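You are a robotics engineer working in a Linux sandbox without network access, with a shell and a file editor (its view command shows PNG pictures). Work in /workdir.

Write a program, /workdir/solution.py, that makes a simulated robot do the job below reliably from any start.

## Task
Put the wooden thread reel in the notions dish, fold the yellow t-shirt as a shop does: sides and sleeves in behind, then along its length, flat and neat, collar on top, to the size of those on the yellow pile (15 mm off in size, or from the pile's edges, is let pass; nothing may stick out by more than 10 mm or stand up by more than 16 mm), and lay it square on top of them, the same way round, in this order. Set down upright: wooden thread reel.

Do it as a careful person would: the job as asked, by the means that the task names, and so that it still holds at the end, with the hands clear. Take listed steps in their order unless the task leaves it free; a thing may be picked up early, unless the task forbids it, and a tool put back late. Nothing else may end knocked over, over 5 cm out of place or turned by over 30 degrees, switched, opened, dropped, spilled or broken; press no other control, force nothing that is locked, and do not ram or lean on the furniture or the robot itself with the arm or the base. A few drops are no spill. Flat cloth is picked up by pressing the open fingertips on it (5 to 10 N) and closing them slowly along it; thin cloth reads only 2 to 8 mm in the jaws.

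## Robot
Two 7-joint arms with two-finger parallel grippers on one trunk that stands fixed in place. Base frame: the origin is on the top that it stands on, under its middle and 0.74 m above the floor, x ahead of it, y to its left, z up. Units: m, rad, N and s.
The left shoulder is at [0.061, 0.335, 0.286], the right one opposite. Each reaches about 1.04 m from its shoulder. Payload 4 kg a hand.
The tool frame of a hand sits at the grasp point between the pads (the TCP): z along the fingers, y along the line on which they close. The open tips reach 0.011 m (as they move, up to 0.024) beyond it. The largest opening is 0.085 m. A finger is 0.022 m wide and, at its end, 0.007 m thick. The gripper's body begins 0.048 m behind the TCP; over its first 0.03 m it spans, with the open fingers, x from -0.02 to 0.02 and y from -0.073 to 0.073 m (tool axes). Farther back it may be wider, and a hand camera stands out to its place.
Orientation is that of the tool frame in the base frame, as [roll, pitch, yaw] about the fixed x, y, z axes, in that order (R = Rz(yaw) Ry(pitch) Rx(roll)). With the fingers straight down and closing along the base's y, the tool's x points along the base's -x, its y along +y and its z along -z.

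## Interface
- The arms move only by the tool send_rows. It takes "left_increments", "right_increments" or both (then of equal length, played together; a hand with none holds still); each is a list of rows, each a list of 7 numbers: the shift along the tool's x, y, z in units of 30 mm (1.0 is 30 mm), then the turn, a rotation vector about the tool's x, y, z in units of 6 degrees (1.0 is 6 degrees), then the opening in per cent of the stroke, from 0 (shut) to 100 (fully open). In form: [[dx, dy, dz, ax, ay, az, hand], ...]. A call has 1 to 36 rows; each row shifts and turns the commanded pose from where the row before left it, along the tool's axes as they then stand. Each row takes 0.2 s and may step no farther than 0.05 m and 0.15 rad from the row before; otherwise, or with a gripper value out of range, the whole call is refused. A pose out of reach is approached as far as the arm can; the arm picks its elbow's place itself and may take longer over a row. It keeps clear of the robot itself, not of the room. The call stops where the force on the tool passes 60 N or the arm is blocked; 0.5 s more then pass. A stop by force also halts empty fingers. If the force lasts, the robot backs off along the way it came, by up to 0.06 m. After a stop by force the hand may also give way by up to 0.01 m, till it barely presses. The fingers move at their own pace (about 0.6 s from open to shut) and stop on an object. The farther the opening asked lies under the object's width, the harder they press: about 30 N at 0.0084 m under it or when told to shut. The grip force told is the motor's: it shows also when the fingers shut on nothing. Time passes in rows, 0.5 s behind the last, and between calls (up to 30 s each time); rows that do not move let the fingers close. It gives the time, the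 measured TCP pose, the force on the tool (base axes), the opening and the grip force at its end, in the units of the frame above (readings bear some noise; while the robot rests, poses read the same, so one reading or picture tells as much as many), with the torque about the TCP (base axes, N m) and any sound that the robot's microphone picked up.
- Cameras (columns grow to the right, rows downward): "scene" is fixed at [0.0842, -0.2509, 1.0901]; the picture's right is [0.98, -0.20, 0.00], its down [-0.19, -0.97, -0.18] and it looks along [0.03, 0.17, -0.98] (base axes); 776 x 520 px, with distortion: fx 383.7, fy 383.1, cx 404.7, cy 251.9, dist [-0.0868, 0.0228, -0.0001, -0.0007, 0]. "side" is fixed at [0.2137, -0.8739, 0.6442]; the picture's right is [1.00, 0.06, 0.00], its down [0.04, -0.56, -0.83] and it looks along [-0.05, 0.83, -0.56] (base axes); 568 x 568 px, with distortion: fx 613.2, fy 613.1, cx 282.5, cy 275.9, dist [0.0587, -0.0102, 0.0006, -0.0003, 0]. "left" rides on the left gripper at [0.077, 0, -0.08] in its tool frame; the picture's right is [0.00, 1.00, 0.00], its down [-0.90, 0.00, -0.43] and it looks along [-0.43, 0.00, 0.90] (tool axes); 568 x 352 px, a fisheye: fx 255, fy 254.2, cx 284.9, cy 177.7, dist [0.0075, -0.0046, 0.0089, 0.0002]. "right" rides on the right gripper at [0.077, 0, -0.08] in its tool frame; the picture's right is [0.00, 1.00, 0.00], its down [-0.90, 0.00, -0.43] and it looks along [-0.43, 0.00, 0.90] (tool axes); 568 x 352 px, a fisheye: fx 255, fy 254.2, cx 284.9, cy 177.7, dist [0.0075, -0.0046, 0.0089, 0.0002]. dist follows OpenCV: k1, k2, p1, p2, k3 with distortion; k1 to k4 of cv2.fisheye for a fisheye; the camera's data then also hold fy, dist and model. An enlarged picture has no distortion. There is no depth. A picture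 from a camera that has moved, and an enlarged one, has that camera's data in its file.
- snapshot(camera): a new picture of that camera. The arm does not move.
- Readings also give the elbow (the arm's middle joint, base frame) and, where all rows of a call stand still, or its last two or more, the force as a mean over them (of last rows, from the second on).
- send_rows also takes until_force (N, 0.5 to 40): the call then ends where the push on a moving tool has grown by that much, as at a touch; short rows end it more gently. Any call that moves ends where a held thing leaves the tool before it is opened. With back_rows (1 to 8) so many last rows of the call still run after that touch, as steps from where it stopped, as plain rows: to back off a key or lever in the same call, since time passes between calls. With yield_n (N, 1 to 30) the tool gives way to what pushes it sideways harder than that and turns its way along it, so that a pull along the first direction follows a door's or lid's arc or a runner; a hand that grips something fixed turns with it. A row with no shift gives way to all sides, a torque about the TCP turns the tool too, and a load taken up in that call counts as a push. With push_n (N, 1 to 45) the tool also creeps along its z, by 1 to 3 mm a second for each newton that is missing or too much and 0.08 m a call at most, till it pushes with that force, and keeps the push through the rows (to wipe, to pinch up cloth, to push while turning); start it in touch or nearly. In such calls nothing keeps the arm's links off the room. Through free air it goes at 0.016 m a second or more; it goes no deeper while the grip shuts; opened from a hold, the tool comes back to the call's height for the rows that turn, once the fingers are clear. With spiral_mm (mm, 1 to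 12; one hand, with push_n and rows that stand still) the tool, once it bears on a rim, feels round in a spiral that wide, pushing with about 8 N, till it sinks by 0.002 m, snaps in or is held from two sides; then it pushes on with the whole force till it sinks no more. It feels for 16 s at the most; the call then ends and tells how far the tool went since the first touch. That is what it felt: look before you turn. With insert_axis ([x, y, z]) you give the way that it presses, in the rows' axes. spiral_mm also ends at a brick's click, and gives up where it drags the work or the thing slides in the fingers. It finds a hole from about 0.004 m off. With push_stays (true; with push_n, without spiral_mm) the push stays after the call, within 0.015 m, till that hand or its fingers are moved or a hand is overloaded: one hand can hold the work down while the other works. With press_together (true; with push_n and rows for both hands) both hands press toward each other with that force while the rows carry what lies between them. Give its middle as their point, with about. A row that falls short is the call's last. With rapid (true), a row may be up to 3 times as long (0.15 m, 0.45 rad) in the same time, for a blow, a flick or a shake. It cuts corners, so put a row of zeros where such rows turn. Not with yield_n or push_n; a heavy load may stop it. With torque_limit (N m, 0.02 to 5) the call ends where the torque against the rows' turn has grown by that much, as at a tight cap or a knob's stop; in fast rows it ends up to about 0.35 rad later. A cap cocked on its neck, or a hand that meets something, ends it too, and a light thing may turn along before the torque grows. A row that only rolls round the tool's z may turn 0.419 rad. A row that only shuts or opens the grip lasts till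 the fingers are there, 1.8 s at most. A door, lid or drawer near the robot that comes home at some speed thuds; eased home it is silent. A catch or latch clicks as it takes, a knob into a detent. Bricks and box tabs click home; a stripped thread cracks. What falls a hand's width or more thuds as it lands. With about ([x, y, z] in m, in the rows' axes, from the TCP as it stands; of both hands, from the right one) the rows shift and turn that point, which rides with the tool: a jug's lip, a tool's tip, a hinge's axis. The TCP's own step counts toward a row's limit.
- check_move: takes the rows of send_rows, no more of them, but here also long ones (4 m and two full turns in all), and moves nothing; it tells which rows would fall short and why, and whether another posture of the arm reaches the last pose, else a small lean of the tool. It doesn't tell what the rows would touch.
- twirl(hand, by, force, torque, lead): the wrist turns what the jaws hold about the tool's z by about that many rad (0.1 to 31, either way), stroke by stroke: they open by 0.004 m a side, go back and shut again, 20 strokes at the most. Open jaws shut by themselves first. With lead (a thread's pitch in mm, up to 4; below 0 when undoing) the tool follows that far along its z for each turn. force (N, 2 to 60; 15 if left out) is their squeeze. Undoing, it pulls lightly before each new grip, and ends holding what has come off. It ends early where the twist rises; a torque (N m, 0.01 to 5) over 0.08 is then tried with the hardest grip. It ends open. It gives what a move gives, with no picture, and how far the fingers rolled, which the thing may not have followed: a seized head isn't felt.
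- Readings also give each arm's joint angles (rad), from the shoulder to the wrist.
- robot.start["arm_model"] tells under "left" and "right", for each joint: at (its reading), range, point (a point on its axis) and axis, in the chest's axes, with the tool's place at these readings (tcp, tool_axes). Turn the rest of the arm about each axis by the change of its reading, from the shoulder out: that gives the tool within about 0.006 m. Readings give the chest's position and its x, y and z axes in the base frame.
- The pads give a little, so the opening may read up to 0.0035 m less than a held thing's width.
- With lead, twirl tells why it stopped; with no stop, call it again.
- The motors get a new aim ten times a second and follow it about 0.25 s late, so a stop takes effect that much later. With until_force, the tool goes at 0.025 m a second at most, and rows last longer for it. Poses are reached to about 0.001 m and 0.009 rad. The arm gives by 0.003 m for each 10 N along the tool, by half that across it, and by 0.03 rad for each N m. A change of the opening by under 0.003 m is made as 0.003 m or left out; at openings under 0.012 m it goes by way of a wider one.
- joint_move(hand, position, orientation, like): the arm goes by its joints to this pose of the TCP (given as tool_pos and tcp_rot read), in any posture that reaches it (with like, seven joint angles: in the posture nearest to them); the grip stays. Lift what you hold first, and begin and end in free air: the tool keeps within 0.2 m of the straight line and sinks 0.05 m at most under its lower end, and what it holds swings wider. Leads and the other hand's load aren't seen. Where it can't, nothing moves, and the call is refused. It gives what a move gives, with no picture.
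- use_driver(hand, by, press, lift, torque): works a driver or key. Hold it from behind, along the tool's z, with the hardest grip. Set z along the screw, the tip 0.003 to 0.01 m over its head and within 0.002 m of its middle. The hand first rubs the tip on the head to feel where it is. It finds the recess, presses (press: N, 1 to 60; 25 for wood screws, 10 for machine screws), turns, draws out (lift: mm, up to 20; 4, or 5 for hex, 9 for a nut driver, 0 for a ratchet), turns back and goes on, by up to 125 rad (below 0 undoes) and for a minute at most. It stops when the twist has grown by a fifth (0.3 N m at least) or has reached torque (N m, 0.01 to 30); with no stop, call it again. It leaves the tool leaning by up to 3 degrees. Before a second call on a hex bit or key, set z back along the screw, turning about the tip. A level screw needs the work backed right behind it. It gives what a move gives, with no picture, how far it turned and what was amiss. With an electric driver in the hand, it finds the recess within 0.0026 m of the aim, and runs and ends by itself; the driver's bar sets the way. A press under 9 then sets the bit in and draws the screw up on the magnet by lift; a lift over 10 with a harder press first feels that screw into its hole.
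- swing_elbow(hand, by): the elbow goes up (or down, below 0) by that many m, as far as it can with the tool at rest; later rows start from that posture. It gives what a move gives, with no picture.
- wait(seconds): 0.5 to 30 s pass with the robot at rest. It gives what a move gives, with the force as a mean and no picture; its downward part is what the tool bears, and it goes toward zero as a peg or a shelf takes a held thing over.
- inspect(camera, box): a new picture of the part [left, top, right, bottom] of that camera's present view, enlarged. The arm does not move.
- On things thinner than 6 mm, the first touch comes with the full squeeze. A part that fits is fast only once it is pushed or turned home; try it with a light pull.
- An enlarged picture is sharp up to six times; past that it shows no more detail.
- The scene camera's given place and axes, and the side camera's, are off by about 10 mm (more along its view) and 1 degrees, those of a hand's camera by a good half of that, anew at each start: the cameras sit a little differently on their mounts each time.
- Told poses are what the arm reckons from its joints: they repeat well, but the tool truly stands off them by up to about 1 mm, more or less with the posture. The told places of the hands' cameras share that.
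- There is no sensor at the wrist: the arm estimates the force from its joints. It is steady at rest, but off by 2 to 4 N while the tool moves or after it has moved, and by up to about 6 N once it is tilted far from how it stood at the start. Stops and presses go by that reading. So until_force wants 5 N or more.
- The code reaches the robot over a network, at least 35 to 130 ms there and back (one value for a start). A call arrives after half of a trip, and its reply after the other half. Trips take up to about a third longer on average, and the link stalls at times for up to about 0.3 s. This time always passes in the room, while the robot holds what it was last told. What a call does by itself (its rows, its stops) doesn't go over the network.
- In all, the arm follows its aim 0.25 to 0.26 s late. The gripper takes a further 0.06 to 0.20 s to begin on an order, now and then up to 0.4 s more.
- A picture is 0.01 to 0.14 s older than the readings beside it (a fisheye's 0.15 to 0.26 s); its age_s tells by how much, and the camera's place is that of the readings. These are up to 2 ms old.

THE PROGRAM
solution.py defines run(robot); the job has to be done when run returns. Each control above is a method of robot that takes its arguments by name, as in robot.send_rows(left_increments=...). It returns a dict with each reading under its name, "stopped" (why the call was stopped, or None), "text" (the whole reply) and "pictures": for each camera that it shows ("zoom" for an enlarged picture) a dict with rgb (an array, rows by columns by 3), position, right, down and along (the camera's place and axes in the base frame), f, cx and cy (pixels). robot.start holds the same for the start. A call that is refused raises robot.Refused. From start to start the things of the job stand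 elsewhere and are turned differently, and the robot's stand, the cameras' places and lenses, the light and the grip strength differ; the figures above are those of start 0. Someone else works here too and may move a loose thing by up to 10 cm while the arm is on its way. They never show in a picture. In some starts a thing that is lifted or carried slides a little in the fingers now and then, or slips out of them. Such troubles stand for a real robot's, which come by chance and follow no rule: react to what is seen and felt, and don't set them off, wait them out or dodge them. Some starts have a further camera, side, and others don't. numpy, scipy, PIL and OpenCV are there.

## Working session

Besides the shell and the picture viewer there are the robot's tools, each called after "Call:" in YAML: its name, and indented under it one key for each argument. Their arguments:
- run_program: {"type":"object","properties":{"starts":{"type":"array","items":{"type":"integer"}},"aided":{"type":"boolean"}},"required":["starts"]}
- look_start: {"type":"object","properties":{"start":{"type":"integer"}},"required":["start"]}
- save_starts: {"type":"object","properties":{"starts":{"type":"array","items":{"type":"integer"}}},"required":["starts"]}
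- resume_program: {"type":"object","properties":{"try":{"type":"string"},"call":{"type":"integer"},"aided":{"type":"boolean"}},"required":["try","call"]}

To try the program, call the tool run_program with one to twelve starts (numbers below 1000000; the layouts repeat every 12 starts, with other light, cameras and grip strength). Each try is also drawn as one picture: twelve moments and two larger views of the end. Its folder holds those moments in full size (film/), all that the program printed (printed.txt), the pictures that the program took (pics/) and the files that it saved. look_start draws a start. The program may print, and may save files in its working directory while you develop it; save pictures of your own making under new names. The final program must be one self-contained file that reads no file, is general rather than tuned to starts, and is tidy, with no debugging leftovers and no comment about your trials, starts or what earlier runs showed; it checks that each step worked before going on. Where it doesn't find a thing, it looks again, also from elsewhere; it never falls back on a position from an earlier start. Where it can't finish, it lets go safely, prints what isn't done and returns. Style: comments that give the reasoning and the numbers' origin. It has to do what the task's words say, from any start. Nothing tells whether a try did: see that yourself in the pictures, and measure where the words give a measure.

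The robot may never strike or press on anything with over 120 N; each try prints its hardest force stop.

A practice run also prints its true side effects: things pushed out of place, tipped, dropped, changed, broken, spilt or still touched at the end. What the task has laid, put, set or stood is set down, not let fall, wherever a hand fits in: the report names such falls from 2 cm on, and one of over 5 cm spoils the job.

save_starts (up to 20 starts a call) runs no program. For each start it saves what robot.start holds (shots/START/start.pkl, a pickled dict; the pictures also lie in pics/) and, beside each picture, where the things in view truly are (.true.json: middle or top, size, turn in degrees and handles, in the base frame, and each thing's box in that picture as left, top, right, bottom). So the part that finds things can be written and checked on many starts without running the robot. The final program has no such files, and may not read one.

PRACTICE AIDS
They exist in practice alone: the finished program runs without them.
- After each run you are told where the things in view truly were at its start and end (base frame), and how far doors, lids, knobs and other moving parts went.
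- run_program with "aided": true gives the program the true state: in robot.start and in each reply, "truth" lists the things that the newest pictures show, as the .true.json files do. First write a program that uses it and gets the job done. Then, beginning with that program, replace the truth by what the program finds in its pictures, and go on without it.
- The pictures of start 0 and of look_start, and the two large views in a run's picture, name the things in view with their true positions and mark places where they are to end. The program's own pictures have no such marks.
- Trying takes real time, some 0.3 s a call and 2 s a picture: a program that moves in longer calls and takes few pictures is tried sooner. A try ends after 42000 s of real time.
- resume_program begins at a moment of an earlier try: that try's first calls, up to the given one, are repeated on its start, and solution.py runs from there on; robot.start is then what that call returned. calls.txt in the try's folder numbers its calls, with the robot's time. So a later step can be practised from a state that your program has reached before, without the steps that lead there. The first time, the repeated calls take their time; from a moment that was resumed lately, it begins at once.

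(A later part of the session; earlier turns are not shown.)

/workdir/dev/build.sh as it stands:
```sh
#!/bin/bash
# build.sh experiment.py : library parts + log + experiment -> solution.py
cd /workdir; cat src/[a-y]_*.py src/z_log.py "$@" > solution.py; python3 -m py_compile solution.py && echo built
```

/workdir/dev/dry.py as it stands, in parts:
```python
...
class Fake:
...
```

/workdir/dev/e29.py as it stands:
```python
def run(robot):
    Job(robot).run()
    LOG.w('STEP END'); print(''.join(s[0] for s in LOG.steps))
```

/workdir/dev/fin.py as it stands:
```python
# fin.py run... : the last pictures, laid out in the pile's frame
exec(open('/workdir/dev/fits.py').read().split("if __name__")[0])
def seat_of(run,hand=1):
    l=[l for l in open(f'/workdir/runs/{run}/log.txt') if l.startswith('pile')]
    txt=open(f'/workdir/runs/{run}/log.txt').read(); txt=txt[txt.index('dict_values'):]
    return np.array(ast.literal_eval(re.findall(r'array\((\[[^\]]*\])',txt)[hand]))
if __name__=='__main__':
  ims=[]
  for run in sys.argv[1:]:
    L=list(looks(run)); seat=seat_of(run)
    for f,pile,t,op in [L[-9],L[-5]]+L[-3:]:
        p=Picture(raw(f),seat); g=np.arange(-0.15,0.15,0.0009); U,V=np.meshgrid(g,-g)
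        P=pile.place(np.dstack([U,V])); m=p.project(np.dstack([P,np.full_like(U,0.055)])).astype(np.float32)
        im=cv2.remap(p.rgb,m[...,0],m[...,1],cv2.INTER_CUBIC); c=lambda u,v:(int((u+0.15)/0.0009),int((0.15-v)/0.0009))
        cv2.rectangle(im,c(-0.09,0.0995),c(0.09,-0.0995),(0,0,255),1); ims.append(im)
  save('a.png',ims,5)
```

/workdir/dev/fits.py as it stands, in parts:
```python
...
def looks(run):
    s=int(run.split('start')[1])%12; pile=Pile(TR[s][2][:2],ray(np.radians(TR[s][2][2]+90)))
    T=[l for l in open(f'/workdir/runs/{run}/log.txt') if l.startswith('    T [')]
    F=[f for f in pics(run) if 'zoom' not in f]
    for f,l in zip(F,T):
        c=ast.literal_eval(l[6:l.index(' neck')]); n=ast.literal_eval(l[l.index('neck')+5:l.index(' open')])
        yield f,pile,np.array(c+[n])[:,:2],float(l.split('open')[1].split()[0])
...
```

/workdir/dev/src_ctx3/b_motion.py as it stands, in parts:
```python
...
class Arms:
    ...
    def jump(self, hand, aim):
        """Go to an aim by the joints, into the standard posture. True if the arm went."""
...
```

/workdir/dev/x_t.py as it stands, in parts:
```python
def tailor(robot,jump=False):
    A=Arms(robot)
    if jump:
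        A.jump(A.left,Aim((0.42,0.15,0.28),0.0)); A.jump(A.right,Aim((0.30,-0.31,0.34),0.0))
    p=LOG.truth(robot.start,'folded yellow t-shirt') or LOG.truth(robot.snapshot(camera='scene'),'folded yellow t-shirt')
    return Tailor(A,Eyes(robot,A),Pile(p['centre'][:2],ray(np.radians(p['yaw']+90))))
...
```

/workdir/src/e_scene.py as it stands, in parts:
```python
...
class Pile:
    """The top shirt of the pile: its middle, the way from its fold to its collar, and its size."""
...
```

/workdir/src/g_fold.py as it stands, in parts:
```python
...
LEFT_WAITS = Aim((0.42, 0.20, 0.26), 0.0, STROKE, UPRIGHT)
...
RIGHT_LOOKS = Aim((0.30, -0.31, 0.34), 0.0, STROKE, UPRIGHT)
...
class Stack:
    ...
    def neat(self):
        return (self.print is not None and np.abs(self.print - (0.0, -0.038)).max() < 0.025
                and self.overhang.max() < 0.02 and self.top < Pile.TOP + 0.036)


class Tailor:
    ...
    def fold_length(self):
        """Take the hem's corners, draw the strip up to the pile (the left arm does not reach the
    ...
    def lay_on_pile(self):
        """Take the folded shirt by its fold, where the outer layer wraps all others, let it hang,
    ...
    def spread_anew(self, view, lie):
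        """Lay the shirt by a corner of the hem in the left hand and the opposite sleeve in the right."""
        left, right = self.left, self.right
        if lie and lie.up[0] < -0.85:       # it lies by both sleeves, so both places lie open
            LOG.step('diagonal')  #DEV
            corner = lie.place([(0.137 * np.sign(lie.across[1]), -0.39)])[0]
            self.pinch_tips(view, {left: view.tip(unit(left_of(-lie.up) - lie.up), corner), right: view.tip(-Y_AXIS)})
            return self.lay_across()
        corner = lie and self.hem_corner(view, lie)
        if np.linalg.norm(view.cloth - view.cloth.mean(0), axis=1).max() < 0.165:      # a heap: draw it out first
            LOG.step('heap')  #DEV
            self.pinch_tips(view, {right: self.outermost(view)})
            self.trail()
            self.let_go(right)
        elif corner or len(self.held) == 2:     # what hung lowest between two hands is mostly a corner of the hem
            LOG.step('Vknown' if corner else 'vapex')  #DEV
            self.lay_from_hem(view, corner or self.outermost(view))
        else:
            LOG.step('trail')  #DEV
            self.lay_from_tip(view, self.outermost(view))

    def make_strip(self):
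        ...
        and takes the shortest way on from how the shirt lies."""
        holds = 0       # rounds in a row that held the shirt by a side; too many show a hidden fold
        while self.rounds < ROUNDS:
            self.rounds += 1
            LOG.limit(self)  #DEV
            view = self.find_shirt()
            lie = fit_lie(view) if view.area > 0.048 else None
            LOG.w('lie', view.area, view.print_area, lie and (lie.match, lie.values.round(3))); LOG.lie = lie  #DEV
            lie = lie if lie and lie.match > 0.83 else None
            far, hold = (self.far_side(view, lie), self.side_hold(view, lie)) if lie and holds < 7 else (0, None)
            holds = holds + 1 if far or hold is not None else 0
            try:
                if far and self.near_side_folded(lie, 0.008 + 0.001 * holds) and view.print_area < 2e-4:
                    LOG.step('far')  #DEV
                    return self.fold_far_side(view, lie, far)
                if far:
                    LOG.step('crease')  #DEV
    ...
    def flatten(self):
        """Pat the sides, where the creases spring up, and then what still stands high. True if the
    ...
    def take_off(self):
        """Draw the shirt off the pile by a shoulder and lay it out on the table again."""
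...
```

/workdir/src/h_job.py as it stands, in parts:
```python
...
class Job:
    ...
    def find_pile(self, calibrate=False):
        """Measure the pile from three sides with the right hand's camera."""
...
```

View /workdir/pics/a.png

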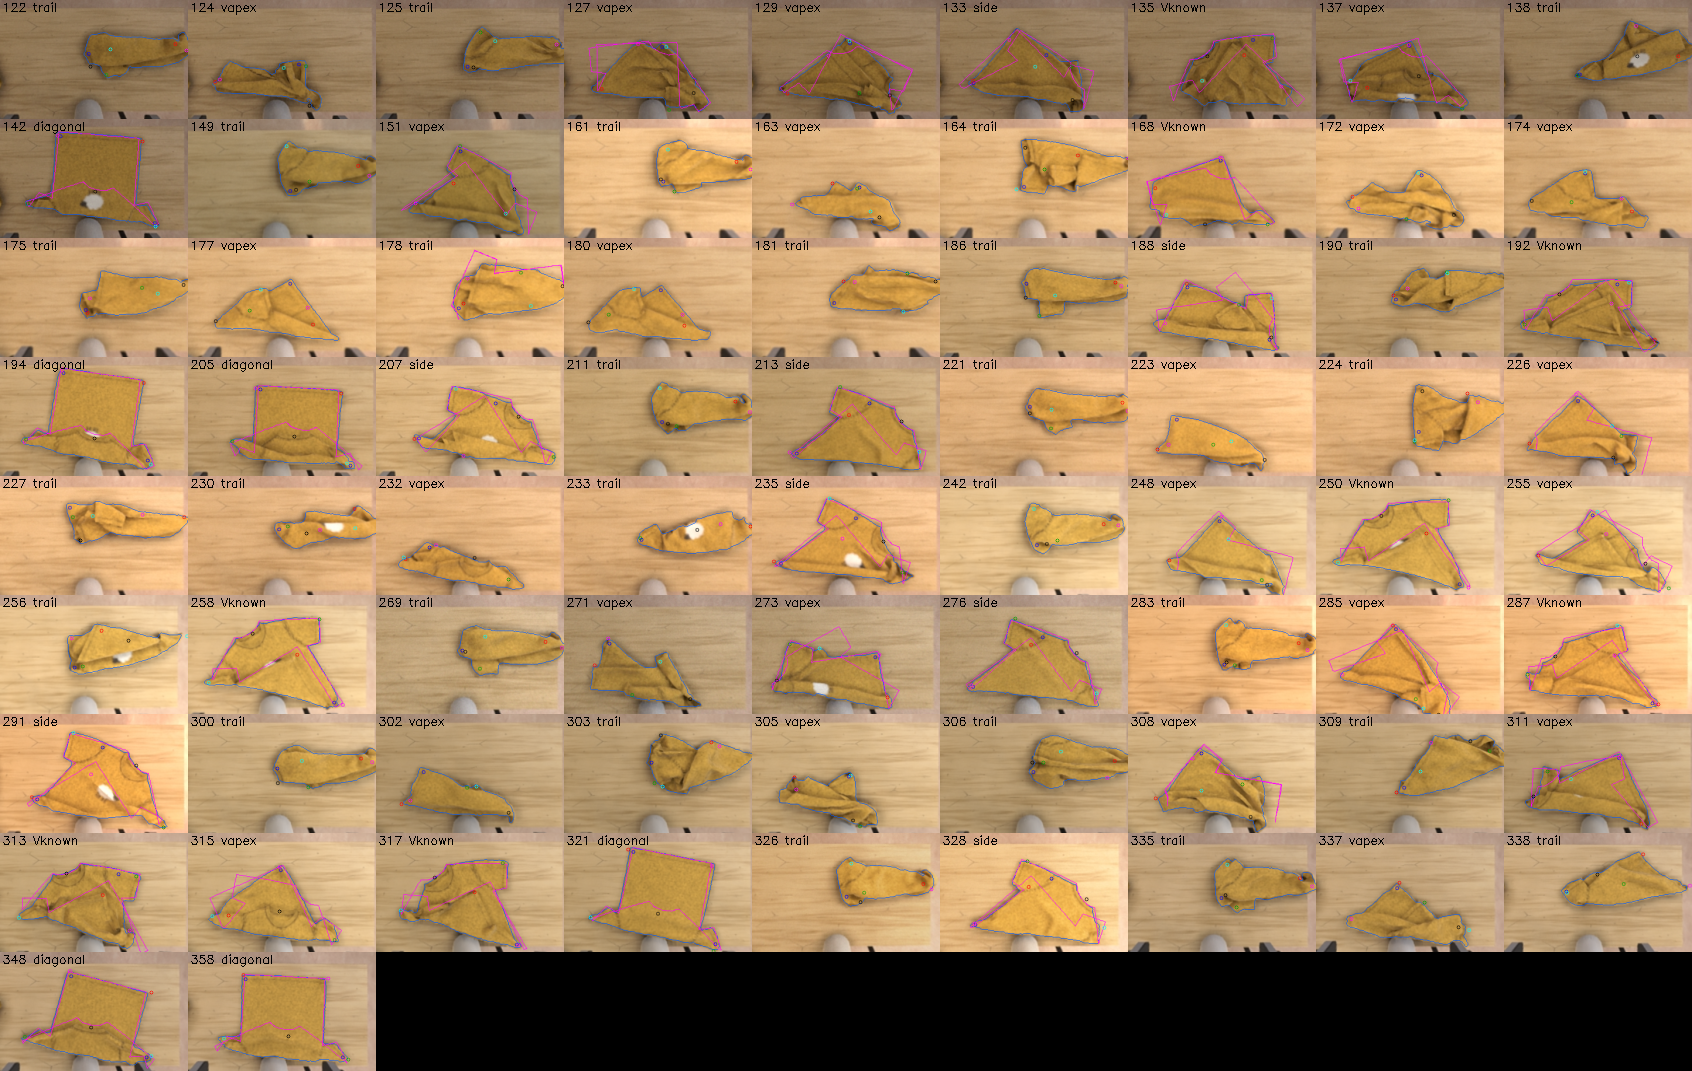

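```bash
cd /workdir; python3 - <<'E'
p='/workdir/src/g_fold.py'; s=open(p).read()
s=s.replace("lie.match > 0.83 else None","lie.match > 0.815 else None").replace("if lie and lie.up[0] < -0.85:  ","if lie and lie.match > 0.87 and lie.up[0] < -0.85:  ")
s=s.replace("and self.overhang.max() < 0.02 and self.top < Pile.TOP + 0.036)","and self.overhang.max() < 0.02 and Pile.TOP + 0.008 < self.median and self.top < Pile.TOP + 0.036)")
open(p,'w').write(s)
E
dev/build.sh dev/e29.py; cat > dev/dry4.py <<'E'
exec(open('/workdir/dev/fin.py').read().split("if __name__=='__main__':\n  ims")[0])
import tempfile
sys.path.insert(0,'/workdir/dev'); from dry import Fake
Fake.check_move=lambda s,**k:{'text':'every row is in reach'}
os.chdir(tempfile.mkdtemp())
run='031_start22'; L=list(looks(run)); pile=L[0][1]
def job(fs):
    import itertools
    r=Fake(); it=itertools.cycle([raw(f) for f in fs]); r.snapshot=lambda camera:{**r.r,'pictures':{camera:next(it)}}
    J=Job(r); J.arms.jump(J.arms.left,LEFT_WAITS); J.arms.jump(J.arms.right,RIGHT_LOOKS); J.tailor.pile=pile; J.eyes.seats[J.arms.right]=seat_of(run); return J
F=[x[0] for x in L]
J=job(F[-14:-12]); J.tailor.fold_length(); print('length ok')
J=job(F[-12:-11]); J.tailor.lay_on_pile(); print('pile ok')
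J=job(F[-3:]); print(J.tailor.flatten()); J.tailor.take_off()
J=job([x for x in F if 'right' in x][3:6]); J.find_pile(); print(J.tailor.pile.middle)
os.system("grep '^N\\|^size\\|^TIGHT' log.txt")
E
python3 dev/dry4.py
```

```text
built
size 0.382 [0.187 0.185 0.18  0.176 0.175 0.173 0.172 0.17  0.167 0.16 ] 0.0 89
size 0.2 [0.188 0.187 0.187 0.187 0.186 0.185 0.184 0.183 0.179 0.177] 0.0 93
N laid over [15. -7.  3.  2.] print [ -0. -34.] med/top 0.0599 0.0684 11262 peaks [[0.06, -0.078]]
N  true [[-260, -223], [-326, -237], [-381, -231], [-297, -149], [-366, -205]] 0.093 [[-371, -118], [-365, -266], [-222, -262], [-258, -114]]
N pats over [15. -7.  3.  2.] print [ -0. -34.] med/top 0.0599 0.0684 11262 peaks [[0.06, -0.078]]
N  true [[-260, -223], [-326, -237], [-381, -231], [-297, -149], [-366, -205]] 0.093 [[-371, -118], [-365, -266], [-222, -262], [-258, -114]]
N pats over [15. -7.  3.  2.] print [ -0. -34.] med/top 0.0599 0.0684 11262 peaks [[0.06, -0.078]]
N  true [[-260, -223], [-326, -237], [-381, -231], [-297, -149], [-366, -205]] 0.093 [[-371, -118], [-365, -266], [-222, -262], [-258, -114]]
N pats over [15. -7.  3.  2.] print [ -0. -34.] med/top 0.0599 0.0684 11262 peaks [[0.06, -0.078]]
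N  true [[-260, -223], [-326, -237], [-381, -231], [-297, -149], [-366, -205]] 0.093 [[-371, -118], [-365, -266], [-222, -262], [-258, -114]]
length ok
pile ok
True
[0.23303616 0.09858354]
```

Call:
run_program:
  starts: [24,25,26,27,28,29,30,31,32,33,34,35]
  aided: true

```text
start 24: the program ran to its end; ended at 134 s after 72 calls; force stops 0; side effects: sheep shirt on the floor; picture: runs/033_start24/film.png
truly, at the start (base frame, m): wooden thread reel middle [0.191, 0.326, 0.025], turned 66.0 degrees; notions dish top [0.297, 0.296, 0.004], turned 75.0 degrees; yellow t-shirt middle [0.242, -0.264, 0.029], its own corners (two of the hem, then the upper outer ends) [[0.301, -0.241, 0.002], [0.281, -0.305, 0.002], [0.249, -0.35, 0.004], [0.218, -0.237, 0.001]], the middle of its top edge [0.234, -0.325, 0.027], 22% lying open; folded yellow t-shirt middle [0.192, 0.058, 0.03], turned 111.0 degrees
truly, at the end (base frame, m): wooden thread reel middle [0.294, 0.298, 0.029], turned 59.0 degrees; notions dish top [0.297, 0.296, 0.004], turned 75.0 degrees; yellow t-shirt middle [0.289, -0.699, -0.716], its own corners (two of the hem, then the upper outer ends) [[0.252, -0.634, -0.69], [0.266, -0.766, -0.686], [0.455, -0.645, -0.733], [0.209, -0.644, -0.721]], the middle of its top edge [0.325, -0.644, -0.727], 24% lying open; notions dish middle [0.297, 0.296, 0.014], turned 75.0 degrees; folded yellow t-shirt middle [0.192, 0.058, 0.03], turned 111.0 degrees; folded yellow t-shirt middle [0.196, 0.063, 0.01], turned 109.0 degrees
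truly, parts that move: red thread drawer slides from 0 (shut) to 129 (open) mm: 0 at the start, 0 to 0 on the way, 0 at the end; red beads drawer slides from 0 (shut) to 129 (open) mm: 0 at the start, 0 to 0 on the way, 0 at the end; red bobbins drawer slides from 0 (shut) to 129 (open) mm: 0 at the start, 0 to 0 on the way, 0 at the end; red buttons drawer slides from 0 (shut) to 129 (open) mm: 0 at the start, 0 to 0 on the way, 0 at the end; pink beads drawer slides from 0 (shut) to 129 (open) mm: 0 at the start, 0 to 0 on the way, 0 at the end; pink buttons drawer slides from 0 (shut) to 129 (open) mm: 0 at the start, 0 to 0 on the way, 0 at the end; pink thread drawer slides from 0 (shut) to 129 (open) mm: 0 at the start, 0 to 0 on the way, 0 at the end
Not done: fold the shirt and lay it on the pile (the shirt was not found on the table).
h

start 25: the program ran to its end; ended at 948 s after 395 calls; force stops 0; side effects: none; picture: runs/033_start25/film.png
truly, at the start (base frame, m): wooden thread reel middle [0.17, 0.37, 0.025], turned 100.0 degrees; notions dish top [0.285, 0.368, 0.004], turned 99.0 degrees; yellow t-shirt middle [0.216, -0.143, 0.029], its own corners (two of the hem, then the upper outer ends) [[0.271, -0.112, 0.002], [0.26, -0.178, 0.002], [0.234, -0.227, 0.004], [0.189, -0.119, 0.001]], the middle of its top edge [0.216, -0.204, 0.027], 22% lying open; red bobbins drawer middle [0.195, 0.6, 0.354], slid to 0.0 (shut 0.0, open 0.129); red thread drawer middle [0.195, 0.6, 0.262], slid to 0.0 (shut 0.0, open 0.129); folded yellow t-shirt middle [0.228, 0.125, 0.03], turned 73.0 degrees; red beads drawer middle [0.195, 0.6, 0.17], slid to 0.0 (shut 0.0, open 0.129); pink bobbins drawer middle [0.195, 0.715, 0.354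], slid to 0.0 (shut 0.0, open 0.129); folded yellow t-shirt middle [0.238, 0.131, 0.01], turned 71.0 degrees; pink thread drawer middle [0.195, 0.715, 0.262], slid to 0.0 (shut 0.0, open 0.129); red buttons drawer middle [0.195, 0.6, 0.078], slid to 0.0 (shut 0.0, open 0.129); pink beads drawer middle [0.195, 0.715, 0.17], slid to 0.0 (shut 0.0, open 0.129); notions dish middle [0.285, 0.368, 0.014], turned 99.0 degrees; pink buttons drawer middle [0.195, 0.715, 0.078], slid to 0.0 (shut 0.0, open 0.129)
truly, at the end (base frame, m): wooden thread reel middle [0.281, 0.367, 0.029], turned 90.0 degrees; notions dish top [0.285, 0.368, 0.004], turned 99.0 degrees; yellow t-shirt middle [0.246, 0.119, 0.052], its own corners (two of the hem, then the upper outer ends) [[0.156, 0.093, 0.042], [0.22, 0.208, 0.044], [0.22, 0.114, 0.046], [0.205, 0.169, 0.054]], the middle of its top edge [0.133, 0.149, 0.042], 32% lying open; folded yellow t-shirt middle [0.228, 0.125, 0.03], turned 74.0 degrees; folded yellow t-shirt middle [0.238, 0.131, 0.01], turned 71.0 degrees; notions dish middle [0.285, 0.368, 0.014], turned 99.0 degrees
truly, parts that move: red bobbins drawer slides from 0 (shut) to 129 (open) mm: 0 at the start, 0 to 0 on the way, 0 at the end; red thread drawer slides from 0 (shut) to 129 (open) mm: 0 at the start, 0 to 0 on the way, 0 at the end; red beads drawer slides from 0 (shut) to 129 (open) mm: 0 at the start, 0 to 0 on the way, 0 at the end; pink bobbins drawer slides from 0 (shut) to 129 (open) mm: 0 at the start, 0 to 0 on the way, 0 at the end; pink thread drawer slides from 0 (shut) to 129 (open) mm: 0 at the start, 0 to 0 on the way, 0 at the end; red buttons drawer slides from 0 (shut) to 129 (open) mm: 0 at the start, 0 to 0 on the way, 0 at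 the end; pink beads drawer slides from 0 (shut) to 129 (open) mm: 0 at the start, 0 to 0 on the way, 0 at the end; pink buttons drawer slides from 0 (shut) to 129 (open) mm: 0 at the start, 0 to 0 on the way, 0 at the end
hMhtacccccccVasccccccVasvadscflp

start 26: the program ran to its end; ended at 358 s after 161 calls; force stops 0; side effects: none; picture: runs/033_start26/film.png
truly, at the start (base frame, m): wooden thread reel middle [0.176, 0.341, 0.025], turned 52.0 degrees; notions dish top [0.313, 0.348, 0.004], turned 57.0 degrees; yellow t-shirt middle [0.193, -0.18, 0.029], its own corners (two of the hem, then the upper outer ends) [[0.248, -0.148, 0.002], [0.237, -0.214, 0.002], [0.212, -0.264, 0.004], [0.165, -0.157, 0.001]], the middle of its top edge [0.194, -0.242, 0.027], 21% lying open; folded yellow t-shirt middle [0.218, 0.117, 0.03], turned 105.0 degrees; folded yellow t-shirt middle [0.222, 0.121, 0.01], turned 102.0 degrees
truly, at the end (base frame, m): wooden thread reel middle [0.31, 0.346, 0.029], turned 52.0 degrees; notions dish top [0.313, 0.347, 0.004], turned 57.0 degrees; yellow t-shirt middle [0.231, 0.122, 0.051], its own corners (two of the hem, then the upper outer ends) [[0.161, 0.023, 0.05], [0.137, 0.15, 0.048], [0.184, 0.098, 0.046], [0.174, 0.135, 0.058]], the middle of its top edge [0.134, 0.099, 0.042], 31% lying open; notions dish middle [0.313, 0.347, 0.014], turned 57.0 degrees; folded yellow t-shirt middle [0.218, 0.117, 0.03], turned 105.0 degrees; folded yellow t-shirt middle [0.222, 0.121, 0.01], turned 102.0 degrees
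truly, parts that move: red bobbins drawer slides from 0 (shut) to 129 (open) mm: 0 at the start, 0 to 0 on the way, 0 at the end; red thread drawer slides from 0 (shut) to 129 (open) mm: 0 at the start, 0 to 0 on the way, 0 at the end; red beads drawer slides from 0 (shut) to 129 (open) mm: 0 at the start, 0 to 0 on the way, 0 at the end; red buttons drawer slides from 0 (shut) to 129 (open) mm: 0 at the start, 0 to 0 on the way, 0 at the end; pink beads drawer slides from 0 (shut) to 129 (open) mm: 0 at the start, 0 to 0 on the way, 0 at the end; pink buttons drawer slides from 0 (shut) to 129 (open) mm: 0 at the start, 0 to 0 on the way, 0 at the end; pink thread drawer slides from 0 (shut) to 129 (open) mm: 0 at the start, 0 to 0 on the way, 0 at the end; pink bobbins drawer slides from 0 (shut) to 129 (open) mm: 0 at the start, 0 to 0 on the way, 0 at the end
hMhtascflp

start 27: the program ran to its end; ended at 818 s after 332 calls; force stops 0; side effects: sheep shirt is still touched; picture: runs/033_start27/film.png
truly, at the start (base frame, m): wooden thread reel middle [0.192, 0.322, 0.025], turned 50.0 degrees; notions dish top [0.296, 0.346, 0.004], turned 110.0 degrees; yellow t-shirt middle [0.266, -0.247, 0.029], its own corners (two of the hem, then the upper outer ends) [[0.327, -0.231, 0.002], [0.3, -0.292, 0.002], [0.263, -0.333, 0.004], [0.245, -0.217, 0.001]], the middle of its top edge [0.251, -0.307, 0.027], 21% lying open; folded yellow t-shirt middle [0.19, 0.102, 0.03], turned 72.0 degrees; folded yellow t-shirt middle [0.201, 0.108, 0.01], turned 69.0 degrees; notions dish middle [0.296, 0.346, 0.014], turned 110.0 degrees
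truly, at the end (base frame, m): wooden thread reel middle [0.294, 0.346, 0.029], turned 59.0 degrees; notions dish top [0.296, 0.346, 0.004], turned 110.0 degrees; yellow t-shirt middle [0.164, -0.363, 0.009], its own corners (two of the hem, then the upper outer ends) [[0.277, -0.235, 0.002], [0.181, -0.151, 0.002], [0.235, -0.41, 0.016], [0.221, -0.497, 0.003]], the middle of its top edge [0.126, -0.501, 0.028], 50% lying open; notions dish middle [0.296, 0.346, 0.014], turned 110.0 degrees; folded yellow t-shirt middle [0.19, 0.102, 0.03], turned 72.0 degrees; folded yellow t-shirt middle [0.201, 0.108, 0.01], turned 69.0 degrees
truly, parts that move: red thread drawer slides from 0 (shut) to 129 (open) mm: 0 at the start, 0 to 0 on the way, 0 at the end; red beads drawer slides from 0 (shut) to 129 (open) mm: 0 at the start, 0 to 0 on the way, 0 at the end; red bobbins drawer slides from 0 (shut) to 129 (open) mm: 0 at the start, 0 to 0 on the way, 0 at the end; red buttons drawer slides from 0 (shut) to 129 (open) mm: 0 at the start, 0 to 0 on the way, 0 at the end; pink beads drawer slides from 0 (shut) to 129 (open) mm: 0 at the start, 0 to 0 on the way, 0 at the end; pink buttons drawer slides from 0 (shut) to 129 (open) mm: 0 at the start, 0 to 0 on the way, 0 at the end; pink thread drawer slides from 0 (shut) to 129 (open) mm: 0 at the start, 0 to 0 on the way, 0 at the end; dress form torso turns from 0 (shut) to 360 (open) degrees: -0 at the start, -0 to -0 on the way, -0 at the end
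Not done: fold the shirt and lay it on the pile (time).
htavavasMsMvaMvaVasvavacccccccVasva

start 28: the program ran to its end; ended at 820 s after 336 calls; force stops 0; side effects: sheep shirt is still touched; picture: runs/033_start28/film.png
truly, at the start (base frame, m): wooden thread reel middle [0.17, 0.362, 0.025], turned 81.0 degrees; notions dish top [0.338, 0.361, 0.004], turned 90.0 degrees; yellow t-shirt middle [0.244, -0.195, 0.029], its own corners (two of the hem, then the upper outer ends) [[0.301, -0.166, 0.002], [0.287, -0.232, 0.002], [0.26, -0.28, 0.004], [0.218, -0.171, 0.001]], the middle of its top edge [0.242, -0.257, 0.027], 21% lying open; folded yellow t-shirt middle [0.228, 0.122, 0.03], turned 98.0 degrees; folded yellow t-shirt middle [0.233, 0.127, 0.01], turned 96.0 degrees
truly, at the end (base frame, m): wooden thread reel middle [0.335, 0.361, 0.029], turned 74.0 degrees; notions dish top [0.338, 0.361, 0.004], turned 90.0 degrees; yellow t-shirt middle [0.19, -0.302, 0.008], its own corners (two of the hem, then the upper outer ends) [[0.171, -0.075, 0.04], [0.269, -0.299, 0.015], [0.141, -0.354, 0.026], [0.39, -0.274, 0.005]], the middle of its top edge [0.226, -0.448, 0.002], 57% lying open; folded yellow t-shirt middle [0.228, 0.122, 0.03], turned 98.0 degrees; notions dish middle [0.338, 0.361, 0.014], turned 90.0 degrees; folded yellow t-shirt middle [0.233, 0.127, 0.01], turned 96.0 degrees
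truly, parts that move: red thread drawer slides from 0 (shut) to 129 (open) mm: 0 at the start, 0 to 0 on the way, 0 at the end; red beads drawer slides from 0 (shut) to 129 (open) mm: 0 at the start, 0 to 0 on the way, 0 at the end; red buttons drawer slides from 0 (shut) to 129 (open) mm: 0 at the start, 0 to 0 on the way, 0 at the end; pink beads drawer slides from 0 (shut) to 129 (open) mm: 0 at the start, 0 to 0 on the way, 0 at the end; pink buttons drawer slides from 0 (shut) to 129 (open) mm: 0 at the start, 0 to 0 on the way, 0 at the end; pink thread drawer slides from 0 (shut) to 129 (open) mm: 0 at the start, 0 to 0 on the way, 0 at the end; pink bobbins drawer slides from 0 (shut) to 129 (open) mm: 0 at the start, 0 to 0 on the way, 0 at the end; red bobbins drawer slides from 0 (shut) to 129 (open) mm: 0 at the start, 0 to 0 on the way, 0 at the end
Not done: fold the shirt and lay it on the pile (time).
htavavaVasvaMvasccccccVaMvaVad

start 29: the program ran to its end; ended at 512 s after 225 calls; force stops 0; side effects: none; picture: runs/033_start29/film.png
truly, at the start (base frame, m): wooden thread reel middle [0.151, 0.303, 0.025], turned 88.0 degrees; notions dish top [0.296, 0.332, 0.004], turned 80.0 degrees; yellow t-shirt middle [0.213, -0.28, 0.029], its own corners (two of the hem, then the upper outer ends) [[0.268, -0.249, 0.002], [0.257, -0.315, 0.002], [0.232, -0.364, 0.004], [0.185, -0.256, 0.001]], the middle of its top edge [0.213, -0.342, 0.027], 21% lying open; folded yellow t-shirt middle [0.186, 0.117, 0.03], turned 85.0 degrees; folded yellow t-shirt middle [0.193, 0.124, 0.01], turned 82.0 degrees; notions dish middle [0.296, 0.332, 0.014], turned 80.0 degrees
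truly, at the end (base frame, m): wooden thread reel middle [0.293, 0.331, 0.029], turned 103.0 degrees; notions dish top [0.296, 0.332, 0.004], turned 80.0 degrees; yellow t-shirt middle [0.197, 0.123, 0.052], its own corners (two of the hem, then the upper outer ends) [[0.123, 0.086, 0.042], [0.142, 0.193, 0.042], [0.156, 0.144, 0.042], [0.16, 0.165, 0.055]], the middle of its top edge [0.081, 0.122, 0.038], 32% lying open; notions dish middle [0.296, 0.332, 0.014], turned 80.0 degrees; folded yellow t-shirt middle [0.186, 0.117, 0.03], turned 85.0 degrees; folded yellow t-shirt middle [0.193, 0.124, 0.01], turned 82.0 degrees
truly, parts that move: red beads drawer slides from 0 (shut) to 129 (open) mm: 0 at the start, 0 to 0 on the way, 0 at the end; red bobbins drawer slides from 0 (shut) to 129 (open) mm: 0 at the start, 0 to 0 on the way, 0 at the end; red thread drawer slides from 0 (shut) to 129 (open) mm: 0 at the start, 0 to 0 on the way, 0 at the end; red buttons drawer slides from 0 (shut) to 129 (open) mm: 0 at the start, 0 to 0 on the way, 0 at the end; pink beads drawer slides from 0 (shut) to 129 (open) mm: 0 at the start, 0 to 0 on the way, 0 at the end; pink buttons drawer slides from 0 (shut) to 129 (open) mm: 0 at the start, 0 to 0 on the way, 0 at the end; pink thread drawer slides from 0 (shut) to 129 (open) mm: 0 at the start, 0 to 0 on the way, 0 at the end; dress form torso turns from 0 (shut) to 360 (open) degrees: -0 at the start, -0 to -0 on the way, -0 at the end
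hhtasvadsccflp

start 30: the program ran to its end; ended at 816 s after 339 calls; force stops 0; side effects: sheep shirt is still touched; picture: runs/033_start30/film.png
truly, at the start (base frame, m): wooden thread reel middle [0.192, 0.351, 0.025], turned 67.0 degrees; notions dish top [0.301, 0.334, 0.004], turned 78.0 degrees; yellow t-shirt middle [0.229, -0.22, 0.029], its own corners (two of the hem, then the upper outer ends) [[0.284, -0.189, 0.002], [0.273, -0.255, 0.002], [0.248, -0.304, 0.004], [0.201, -0.196, 0.001]], the middle of its top edge [0.229, -0.282, 0.027], 21% lying open; folded yellow t-shirt middle [0.228, 0.133, 0.03], turned 84.0 degrees; folded yellow t-shirt middle [0.235, 0.14, 0.01], turned 81.0 degrees; notions dish middle [0.301, 0.334, 0.014], turned 78.0 degrees
truly, at the end (base frame, m): wooden thread reel middle [0.298, 0.331, 0.029], turned 58.0 degrees; notions dish top [0.301, 0.334, 0.004], turned 78.0 degrees; yellow t-shirt middle [0.174, -0.411, 0.009], its own corners (two of the hem, then the upper outer ends) [[0.265, -0.401, 0.007], [0.155, -0.192, 0.005], [0.348, -0.308, 0.008], [0.068, -0.612, 0.02]], the middle of its top edge [0.244, -0.523, 0.002], 54% lying open; folded yellow t-shirt middle [0.228, 0.133, 0.03], turned 84.0 degrees; notions dish middle [0.301, 0.334, 0.014], turned 78.0 degrees; folded yellow t-shirt middle [0.235, 0.14, 0.01], turned 81.0 degrees
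truly, parts that move: red bobbins drawer slides from 0 (shut) to 129 (open) mm: 0 at the start, 0 to 0 on the way, 0 at the end; red thread drawer slides from 0 (shut) to 129 (open) mm: 0 at the start, 0 to 0 on the way, 0 at the end; red beads drawer slides from 0 (shut) to 129 (open) mm: 0 at the start, 0 to 0 on the way, 0 at the end; red buttons drawer slides from 0 (shut) to 129 (open) mm: 0 at the start, 0 to 0 on the way, 0 at the end; pink beads drawer slides from 0 (shut) to 129 (open) mm: 0 at the start, 0 to 0 on the way, 0 at the end; pink buttons drawer slides from 0 (shut) to 129 (open) mm: 0 at the start, 0 to 0 on the way, 0 at the end; pink thread drawer slides from 0 (shut) to 129 (open) mm: 0 at the start, 0 to 0 on the way, 0 at the end; pink bobbins drawer slides from 0 (shut) to 129 (open) mm: 0 at the start, 0 to 0 on the way, 0 at the end
Not done: fold the shirt and lay it on the pile (time).
hhtavasccccccVasccccccVavadvadsM

start 31: the program ran to its end; ended at 859 s after 351 calls; force stops 0; side effects: none; picture: runs/033_start31/film.png
truly, at the start (base frame, m): wooden thread reel middle [0.154, 0.346, 0.025], turned 106.0 degrees; notions dish top [0.332, 0.311, 0.004], turned 111.0 degrees; yellow t-shirt middle [0.264, -0.218, 0.029], its own corners (two of the hem, then the upper outer ends) [[0.327, -0.212, 0.002], [0.29, -0.268, 0.002], [0.247, -0.303, 0.004], [0.248, -0.186, 0.001]], the middle of its top edge [0.239, -0.275, 0.027], 22% lying open; folded yellow t-shirt middle [0.201, 0.101, 0.03], turned 97.0 degrees; folded yellow t-shirt middle [0.205, 0.106, 0.01], turned 94.0 degrees; notions dish middle [0.332, 0.311, 0.014], turned 111.0 degrees
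truly, at the end (base frame, m): wooden thread reel middle [0.331, 0.312, 0.029], turned 96.0 degrees; notions dish top [0.332, 0.311, 0.004], turned 112.0 degrees; yellow t-shirt middle [0.196, -0.383, 0.005], its own corners (two of the hem, then the upper outer ends) [[0.167, -0.151, 0.009], [0.247, -0.351, 0.006], [0.104, -0.621, 0.005], [0.373, -0.268, 0.011]], the middle of its top edge [0.303, -0.494, 0.002], 68% lying open; notions dish middle [0.332, 0.311, 0.014], turned 112.0 degrees; folded yellow t-shirt middle [0.201, 0.101, 0.03], turned 97.0 degrees; folded yellow t-shirt middle [0.205, 0.106, 0.01], turned 94.0 degrees
truly, parts that move: red bobbins drawer slides from 0 (shut) to 129 (open) mm: 0 at the start, 0 to 0 on the way, 0 at the end; red thread drawer slides from 0 (shut) to 129 (open) mm: 0 at the start, 0 to 0 on the way, 0 at the end; red beads drawer slides from 0 (shut) to 129 (open) mm: 0 at the start, 0 to 0 on the way, 0 at the end; red buttons drawer slides from 0 (shut) to 129 (open) mm: 0 at the start, 0 to 0 on the way, 0 at the end; pink beads drawer slides from 0 (shut) to 129 (open) mm: 0 at the start, 0 to 0 on the way, 0 at the end; pink buttons drawer slides from 0 (shut) to 129 (open) mm: 0 at the start, 0 to 0 on the way, 0 at the end; pink thread drawer slides from 0 (shut) to 129 (open) mm: 0 at the start, 0 to 0 on the way, 0 at the end; pink bobbins drawer slides from 0 (shut) to 129 (open) mm: 0 at the start, 0 to 0 on the way, 0 at the end
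Not done: fold the shirt and lay it on the pile (time).
htavadvadvadscccflpOtavaVa

start 32: the program ran to its end; ended at 842 s after 355 calls; force stops 0; side effects: sheep shirt is still touched; picture: runs/033_start32/film.png
truly, at the start (base frame, m): wooden thread reel middle [0.185, 0.371, 0.025], turned 68.0 degrees; notions dish top [0.291, 0.344, 0.004], turned 158.0 degrees; yellow t-shirt middle [0.169, -0.186, 0.029], its own corners (two of the hem, then the upper outer ends) [[0.218, -0.145, 0.002], [0.22, -0.212, 0.002], [0.204, -0.265, 0.004], [0.138, -0.169, 0.001]], the middle of its top edge [0.182, -0.247, 0.027], 22% lying open; folded yellow t-shirt middle [0.246, 0.087, 0.03], turned 92.0 degrees; folded yellow t-shirt middle [0.25, 0.094, 0.01], turned 89.0 degrees
truly, at the end (base frame, m): wooden thread reel middle [0.287, 0.342, 0.029], turned 54.0 degrees; notions dish top [0.291, 0.344, 0.004], turned 158.0 degrees; yellow t-shirt middle [0.188, -0.379, 0.007], its own corners (two of the hem, then the upper outer ends) [[0.365, -0.226, 0.006], [0.356, -0.513, 0.002], [0.116, -0.598, 0.005], [0.171, -0.173, 0.003]], the middle of its top edge [0.184, -0.38, 0.006], 69% lying open; folded yellow t-shirt middle [0.246, 0.087, 0.03], turned 92.0 degrees; notions dish middle [0.291, 0.344, 0.014], turned 158.0 degrees; folded yellow t-shirt middle [0.25, 0.094, 0.01], turned 89.0 degrees
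truly, parts that move: red beads drawer slides from 0 (shut) to 129 (open) mm: 0 at the start, 0 to 0 on the way, 0 at the end; red bobbins drawer slides from 0 (shut) to 129 (open) mm: 0 at the start, 0 to 0 on the way, 0 at the end; red thread drawer slides from 0 (shut) to 129 (open) mm: 0 at the start, 0 to 0 on the way, 0 at the end; red buttons drawer slides from 0 (shut) to 129 (open) mm: 0 at the start, 0 to 0 on the way, 0 at the end; pink beads drawer slides from 0 (shut) to 129 (open) mm: 0 at the start, 0 to 0 on the way, 0 at the end; pink buttons drawer slides from 0 (shut) to 129 (open) mm: 0 at the start, 0 to 0 on the way, 0 at the end; pink thread drawer slides from 0 (shut) to 129 (open) mm: 0 at the start, 0 to 0 on the way, 0 at the end; pink bobbins drawer slides from 0 (shut) to 129 (open) mm: 0 at the start, 0 to 0 on the way, 0 at the end
Not done: fold the shirt and lay it on the pile (time).
hMhtaMvaMvasccflpOhtavaVavadvadva

start 33: the program ran to its end; ended at 716 s after 296 calls; force stops 0; side effects: none; picture: runs/033_start33/film.png
truly, at the start (base frame, m): wooden thread reel middle [0.174, 0.385, 0.025], turned 64.0 degrees; notions dish top [0.284, 0.309, 0.004], turned 98.0 degrees; yellow t-shirt middle [0.271, -0.165, 0.029], its own corners (two of the hem, then the upper outer ends) [[0.334, -0.159, 0.002], [0.297, -0.215, 0.002], [0.254, -0.25, 0.004], [0.255, -0.133, 0.001]], the middle of its top edge [0.246, -0.222, 0.027], 21% lying open; folded yellow t-shirt middle [0.214, 0.108, 0.03], turned 67.0 degrees; folded yellow t-shirt middle [0.227, 0.113, 0.01], turned 64.0 degrees
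truly, at the end (base frame, m): wooden thread reel middle [0.281, 0.31, 0.029], turned 30.0 degrees; notions dish top [0.284, 0.309, 0.004], turned 98.0 degrees; yellow t-shirt middle [0.212, 0.109, 0.049], its own corners (two of the hem, then the upper outer ends) [[0.098, 0.064, 0.021], [0.177, 0.197, 0.047], [0.164, 0.131, 0.048], [0.098, 0.07, 0.038]], the middle of its top edge [0.131, 0.175, 0.04], 34% lying open; notions dish middle [0.284, 0.309, 0.014], turned 98.0 degrees; folded yellow t-shirt middle [0.214, 0.109, 0.03], turned 67.0 degrees; folded yellow t-shirt middle [0.227, 0.113, 0.01], turned 64.0 degrees
truly, parts that move: red bobbins drawer slides from 0 (shut) to 129 (open) mm: 0 at the start, 0 to 0 on the way, 0 at the end; red thread drawer slides from 0 (shut) to 129 (open) mm: 0 at the start, 0 to 0 on the way, 0 at the end; red beads drawer slides from 0 (shut) to 129 (open) mm: 0 at the start, 0 to 0 on the way, 0 at the end; red buttons drawer slides from 0 (shut) to 129 (open) mm: 0 at the start, 0 to 0 on the way, 0 at the end; pink beads drawer slides from 0 (shut) to 129 (open) mm: 0 at the start, 0 to 0 on the way, 0 at the end; pink buttons drawer slides from 0 (shut) to 129 (open) mm: 0 at the start, 0 to 0 on the way, 0 at the end; pink thread drawer slides from 0 (shut) to 129 (open) mm: 0 at the start, 0 to 0 on the way, 0 at the end; pink bobbins drawer slides from 0 (shut) to 129 (open) mm: 0 at the start, 0 to 0 on the way, 0 at the end
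htasccccccVavadsccflp

start 34: the program ran to its end; ended at 806 s after 342 calls; force stops 0; side effects: none; picture: runs/033_start34/film.png
truly, at the start (base frame, m): wooden thread reel middle [0.171, 0.323, 0.025], turned 118.0 degrees; notions dish top [0.3, 0.354, 0.004], turned 111.0 degrees; yellow t-shirt middle [0.236, -0.138, 0.029], its own corners (two of the hem, then the upper outer ends) [[0.297, -0.122, 0.002], [0.27, -0.183, 0.002], [0.233, -0.224, 0.004], [0.215, -0.108, 0.001]], the middle of its top edge [0.221, -0.198, 0.027], 22% lying open; red thread drawer middle [0.195, 0.6, 0.262], slid to 0.0 (shut 0.0, open 0.129); red bobbins drawer middle [0.195, 0.6, 0.354], slid to 0.0 (shut 0.0, open 0.129); red beads drawer middle [0.195, 0.6, 0.17], slid to 0.0 (shut 0.0, open 0.129); pink bobbins drawer middle [0.195, 0.715, 0.354], slid to 0.0 (shut 0.0, open 0.129); red buttons drawer middle [0.195, 0.6, 0.078], slid to 0.0 (shut 0.0, open 0.129); pink beads drawer middle [0.195, 0.715, 0.17], slid to 0.0 (shut 0.0, open 0.129); folded yellow t-shirt middle [0.232, 0.095, 0.03], turned 61.0 degrees; notions dish middle [0.3, 0.354, 0.014], turned 111.0 degrees; folded yellow t-shirt middle [0.246, 0.097, 0.01], turned 58.0 degrees; pink buttons drawer middle [0.195, 0.715, 0.078], slid to 0.0 (shut 0.0, open 0.129)
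truly, at the end (base frame, m): wooden thread reel middle [0.297, 0.356, 0.029], turned 129.0 degrees; notions dish top [0.3, 0.354, 0.004], turned 111.0 degrees; yellow t-shirt middle [0.2, -0.277, 0.005], its own corners (two of the hem, then the upper outer ends) [[0.111, -0.089, 0.008], [0.255, -0.068, 0.002], [0.396, -0.335, 0.005], [0.253, -0.364, 0.01]], the middle of its top edge [0.205, -0.455, 0.002], 70% lying open; folded yellow t-shirt middle [0.232, 0.095, 0.03], turned 61.0 degrees; notions dish middle [0.3, 0.354, 0.014], turned 111.0 degrees; folded yellow t-shirt middle [0.246, 0.097, 0.01], turned 58.0 degrees
truly, parts that move: red thread drawer slides from 0 (shut) to 129 (open) mm: 0 at the start, 0 to 0 on the way, 0 at the end; red bobbins drawer slides from 0 (shut) to 129 (open) mm: 0 at the start, 0 to 0 on the way, 0 at the end; red beads drawer slides from 0 (shut) to 129 (open) mm: 0 at the start, 0 to 0 on the way, 0 at the end; pink bobbins drawer slides from 0 (shut) to 129 (open) mm: 0 at the start, 0 to 0 on the way, 0 at the end; red buttons drawer slides from 0 (shut) to 129 (open) mm: 0 at the start, 0 to 0 on the way, 0 at the end; pink beads drawer slides from 0 (shut) to 129 (open) mm: 0 at the start, 0 to 0 on the way, 0 at the end; pink buttons drawer slides from 0 (shut) to 129 (open) mm: 0 at the start, 0 to 0 on the way, 0 at the end; pink thread drawer slides from 0 (shut) to 129 (open) mm: 0 at the start, 0 to 0 on the way, 0 at the end
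Not done: fold the shirt and lay it on the pile (time).
htavadscccccflpOhtavadsccccc

start 35: the program ran to its end; ended at 454 s after 198 calls; force stops 0; side effects: none; picture: runs/033_start35/film.png
truly, at the start (base frame, m): wooden thread reel middle [0.207, 0.329, 0.025], turned 113.0 degrees; notions dish top [0.319, 0.324, 0.004], turned 121.0 degrees; yellow t-shirt middle [0.238, -0.216, 0.029], its own corners (two of the hem, then the upper outer ends) [[0.299, -0.199, 0.002], [0.273, -0.26, 0.002], [0.236, -0.302, 0.004], [0.217, -0.187, 0.001]], the middle of its top edge [0.224, -0.276, 0.027], 21% lying open; folded yellow t-shirt middle [0.237, 0.067, 0.03], turned 62.0 degrees; folded yellow t-shirt middle [0.251, 0.069, 0.01], turned 59.0 degrees
truly, at the end (base frame, m): wooden thread reel middle [0.316, 0.324, 0.029], turned 113.0 degrees; notions dish top [0.319, 0.324, 0.004], turned 121.0 degrees; yellow t-shirt middle [0.256, 0.059, 0.05], its own corners (two of the hem, then the upper outer ends) [[0.172, 0.048, 0.042], [0.224, 0.167, 0.042], [0.213, 0.087, 0.046], [0.228, 0.104, 0.052]], the middle of its top edge [0.154, 0.103, 0.042], 33% lying open; notions dish middle [0.319, 0.324, 0.014], turned 121.0 degrees; folded yellow t-shirt middle [0.234, 0.076, 0.03], turned 61.0 degrees; folded yellow t-shirt middle [0.251, 0.07, 0.01], turned 59.0 degrees
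truly, parts that move: red beads drawer slides from 0 (shut) to 129 (open) mm: 0 at the start, 0 to 0 on the way, 0 at the end; red bobbins drawer slides from 0 (shut) to 129 (open) mm: 0 at the start, 0 to 0 on the way, 0 at the end; red thread drawer slides from 0 (shut) to 129 (open) mm: 0 at the start, 0 to 0 on the way, 0 at the end; red buttons drawer slides from 0 (shut) to 129 (open) mm: 0 at the start, 0 to 0 on the way, 0 at the end; pink beads drawer slides from 0 (shut) to 129 (open) mm: 0 at the start, 0 to 0 on the way, 0 at the end; pink buttons drawer slides from 0 (shut) to 129 (open) mm: 0 at the start, 0 to 0 on the way, 0 at the end; pink thread drawer slides from 0 (shut) to 129 (open) mm: 0 at the start, 0 to 0 on the way, 0 at the end; pink bobbins drawer slides from 0 (shut) to 129 (open) mm: 0 at the start, 0 to 0 on the way, 0 at the end
htaVassscflp
```

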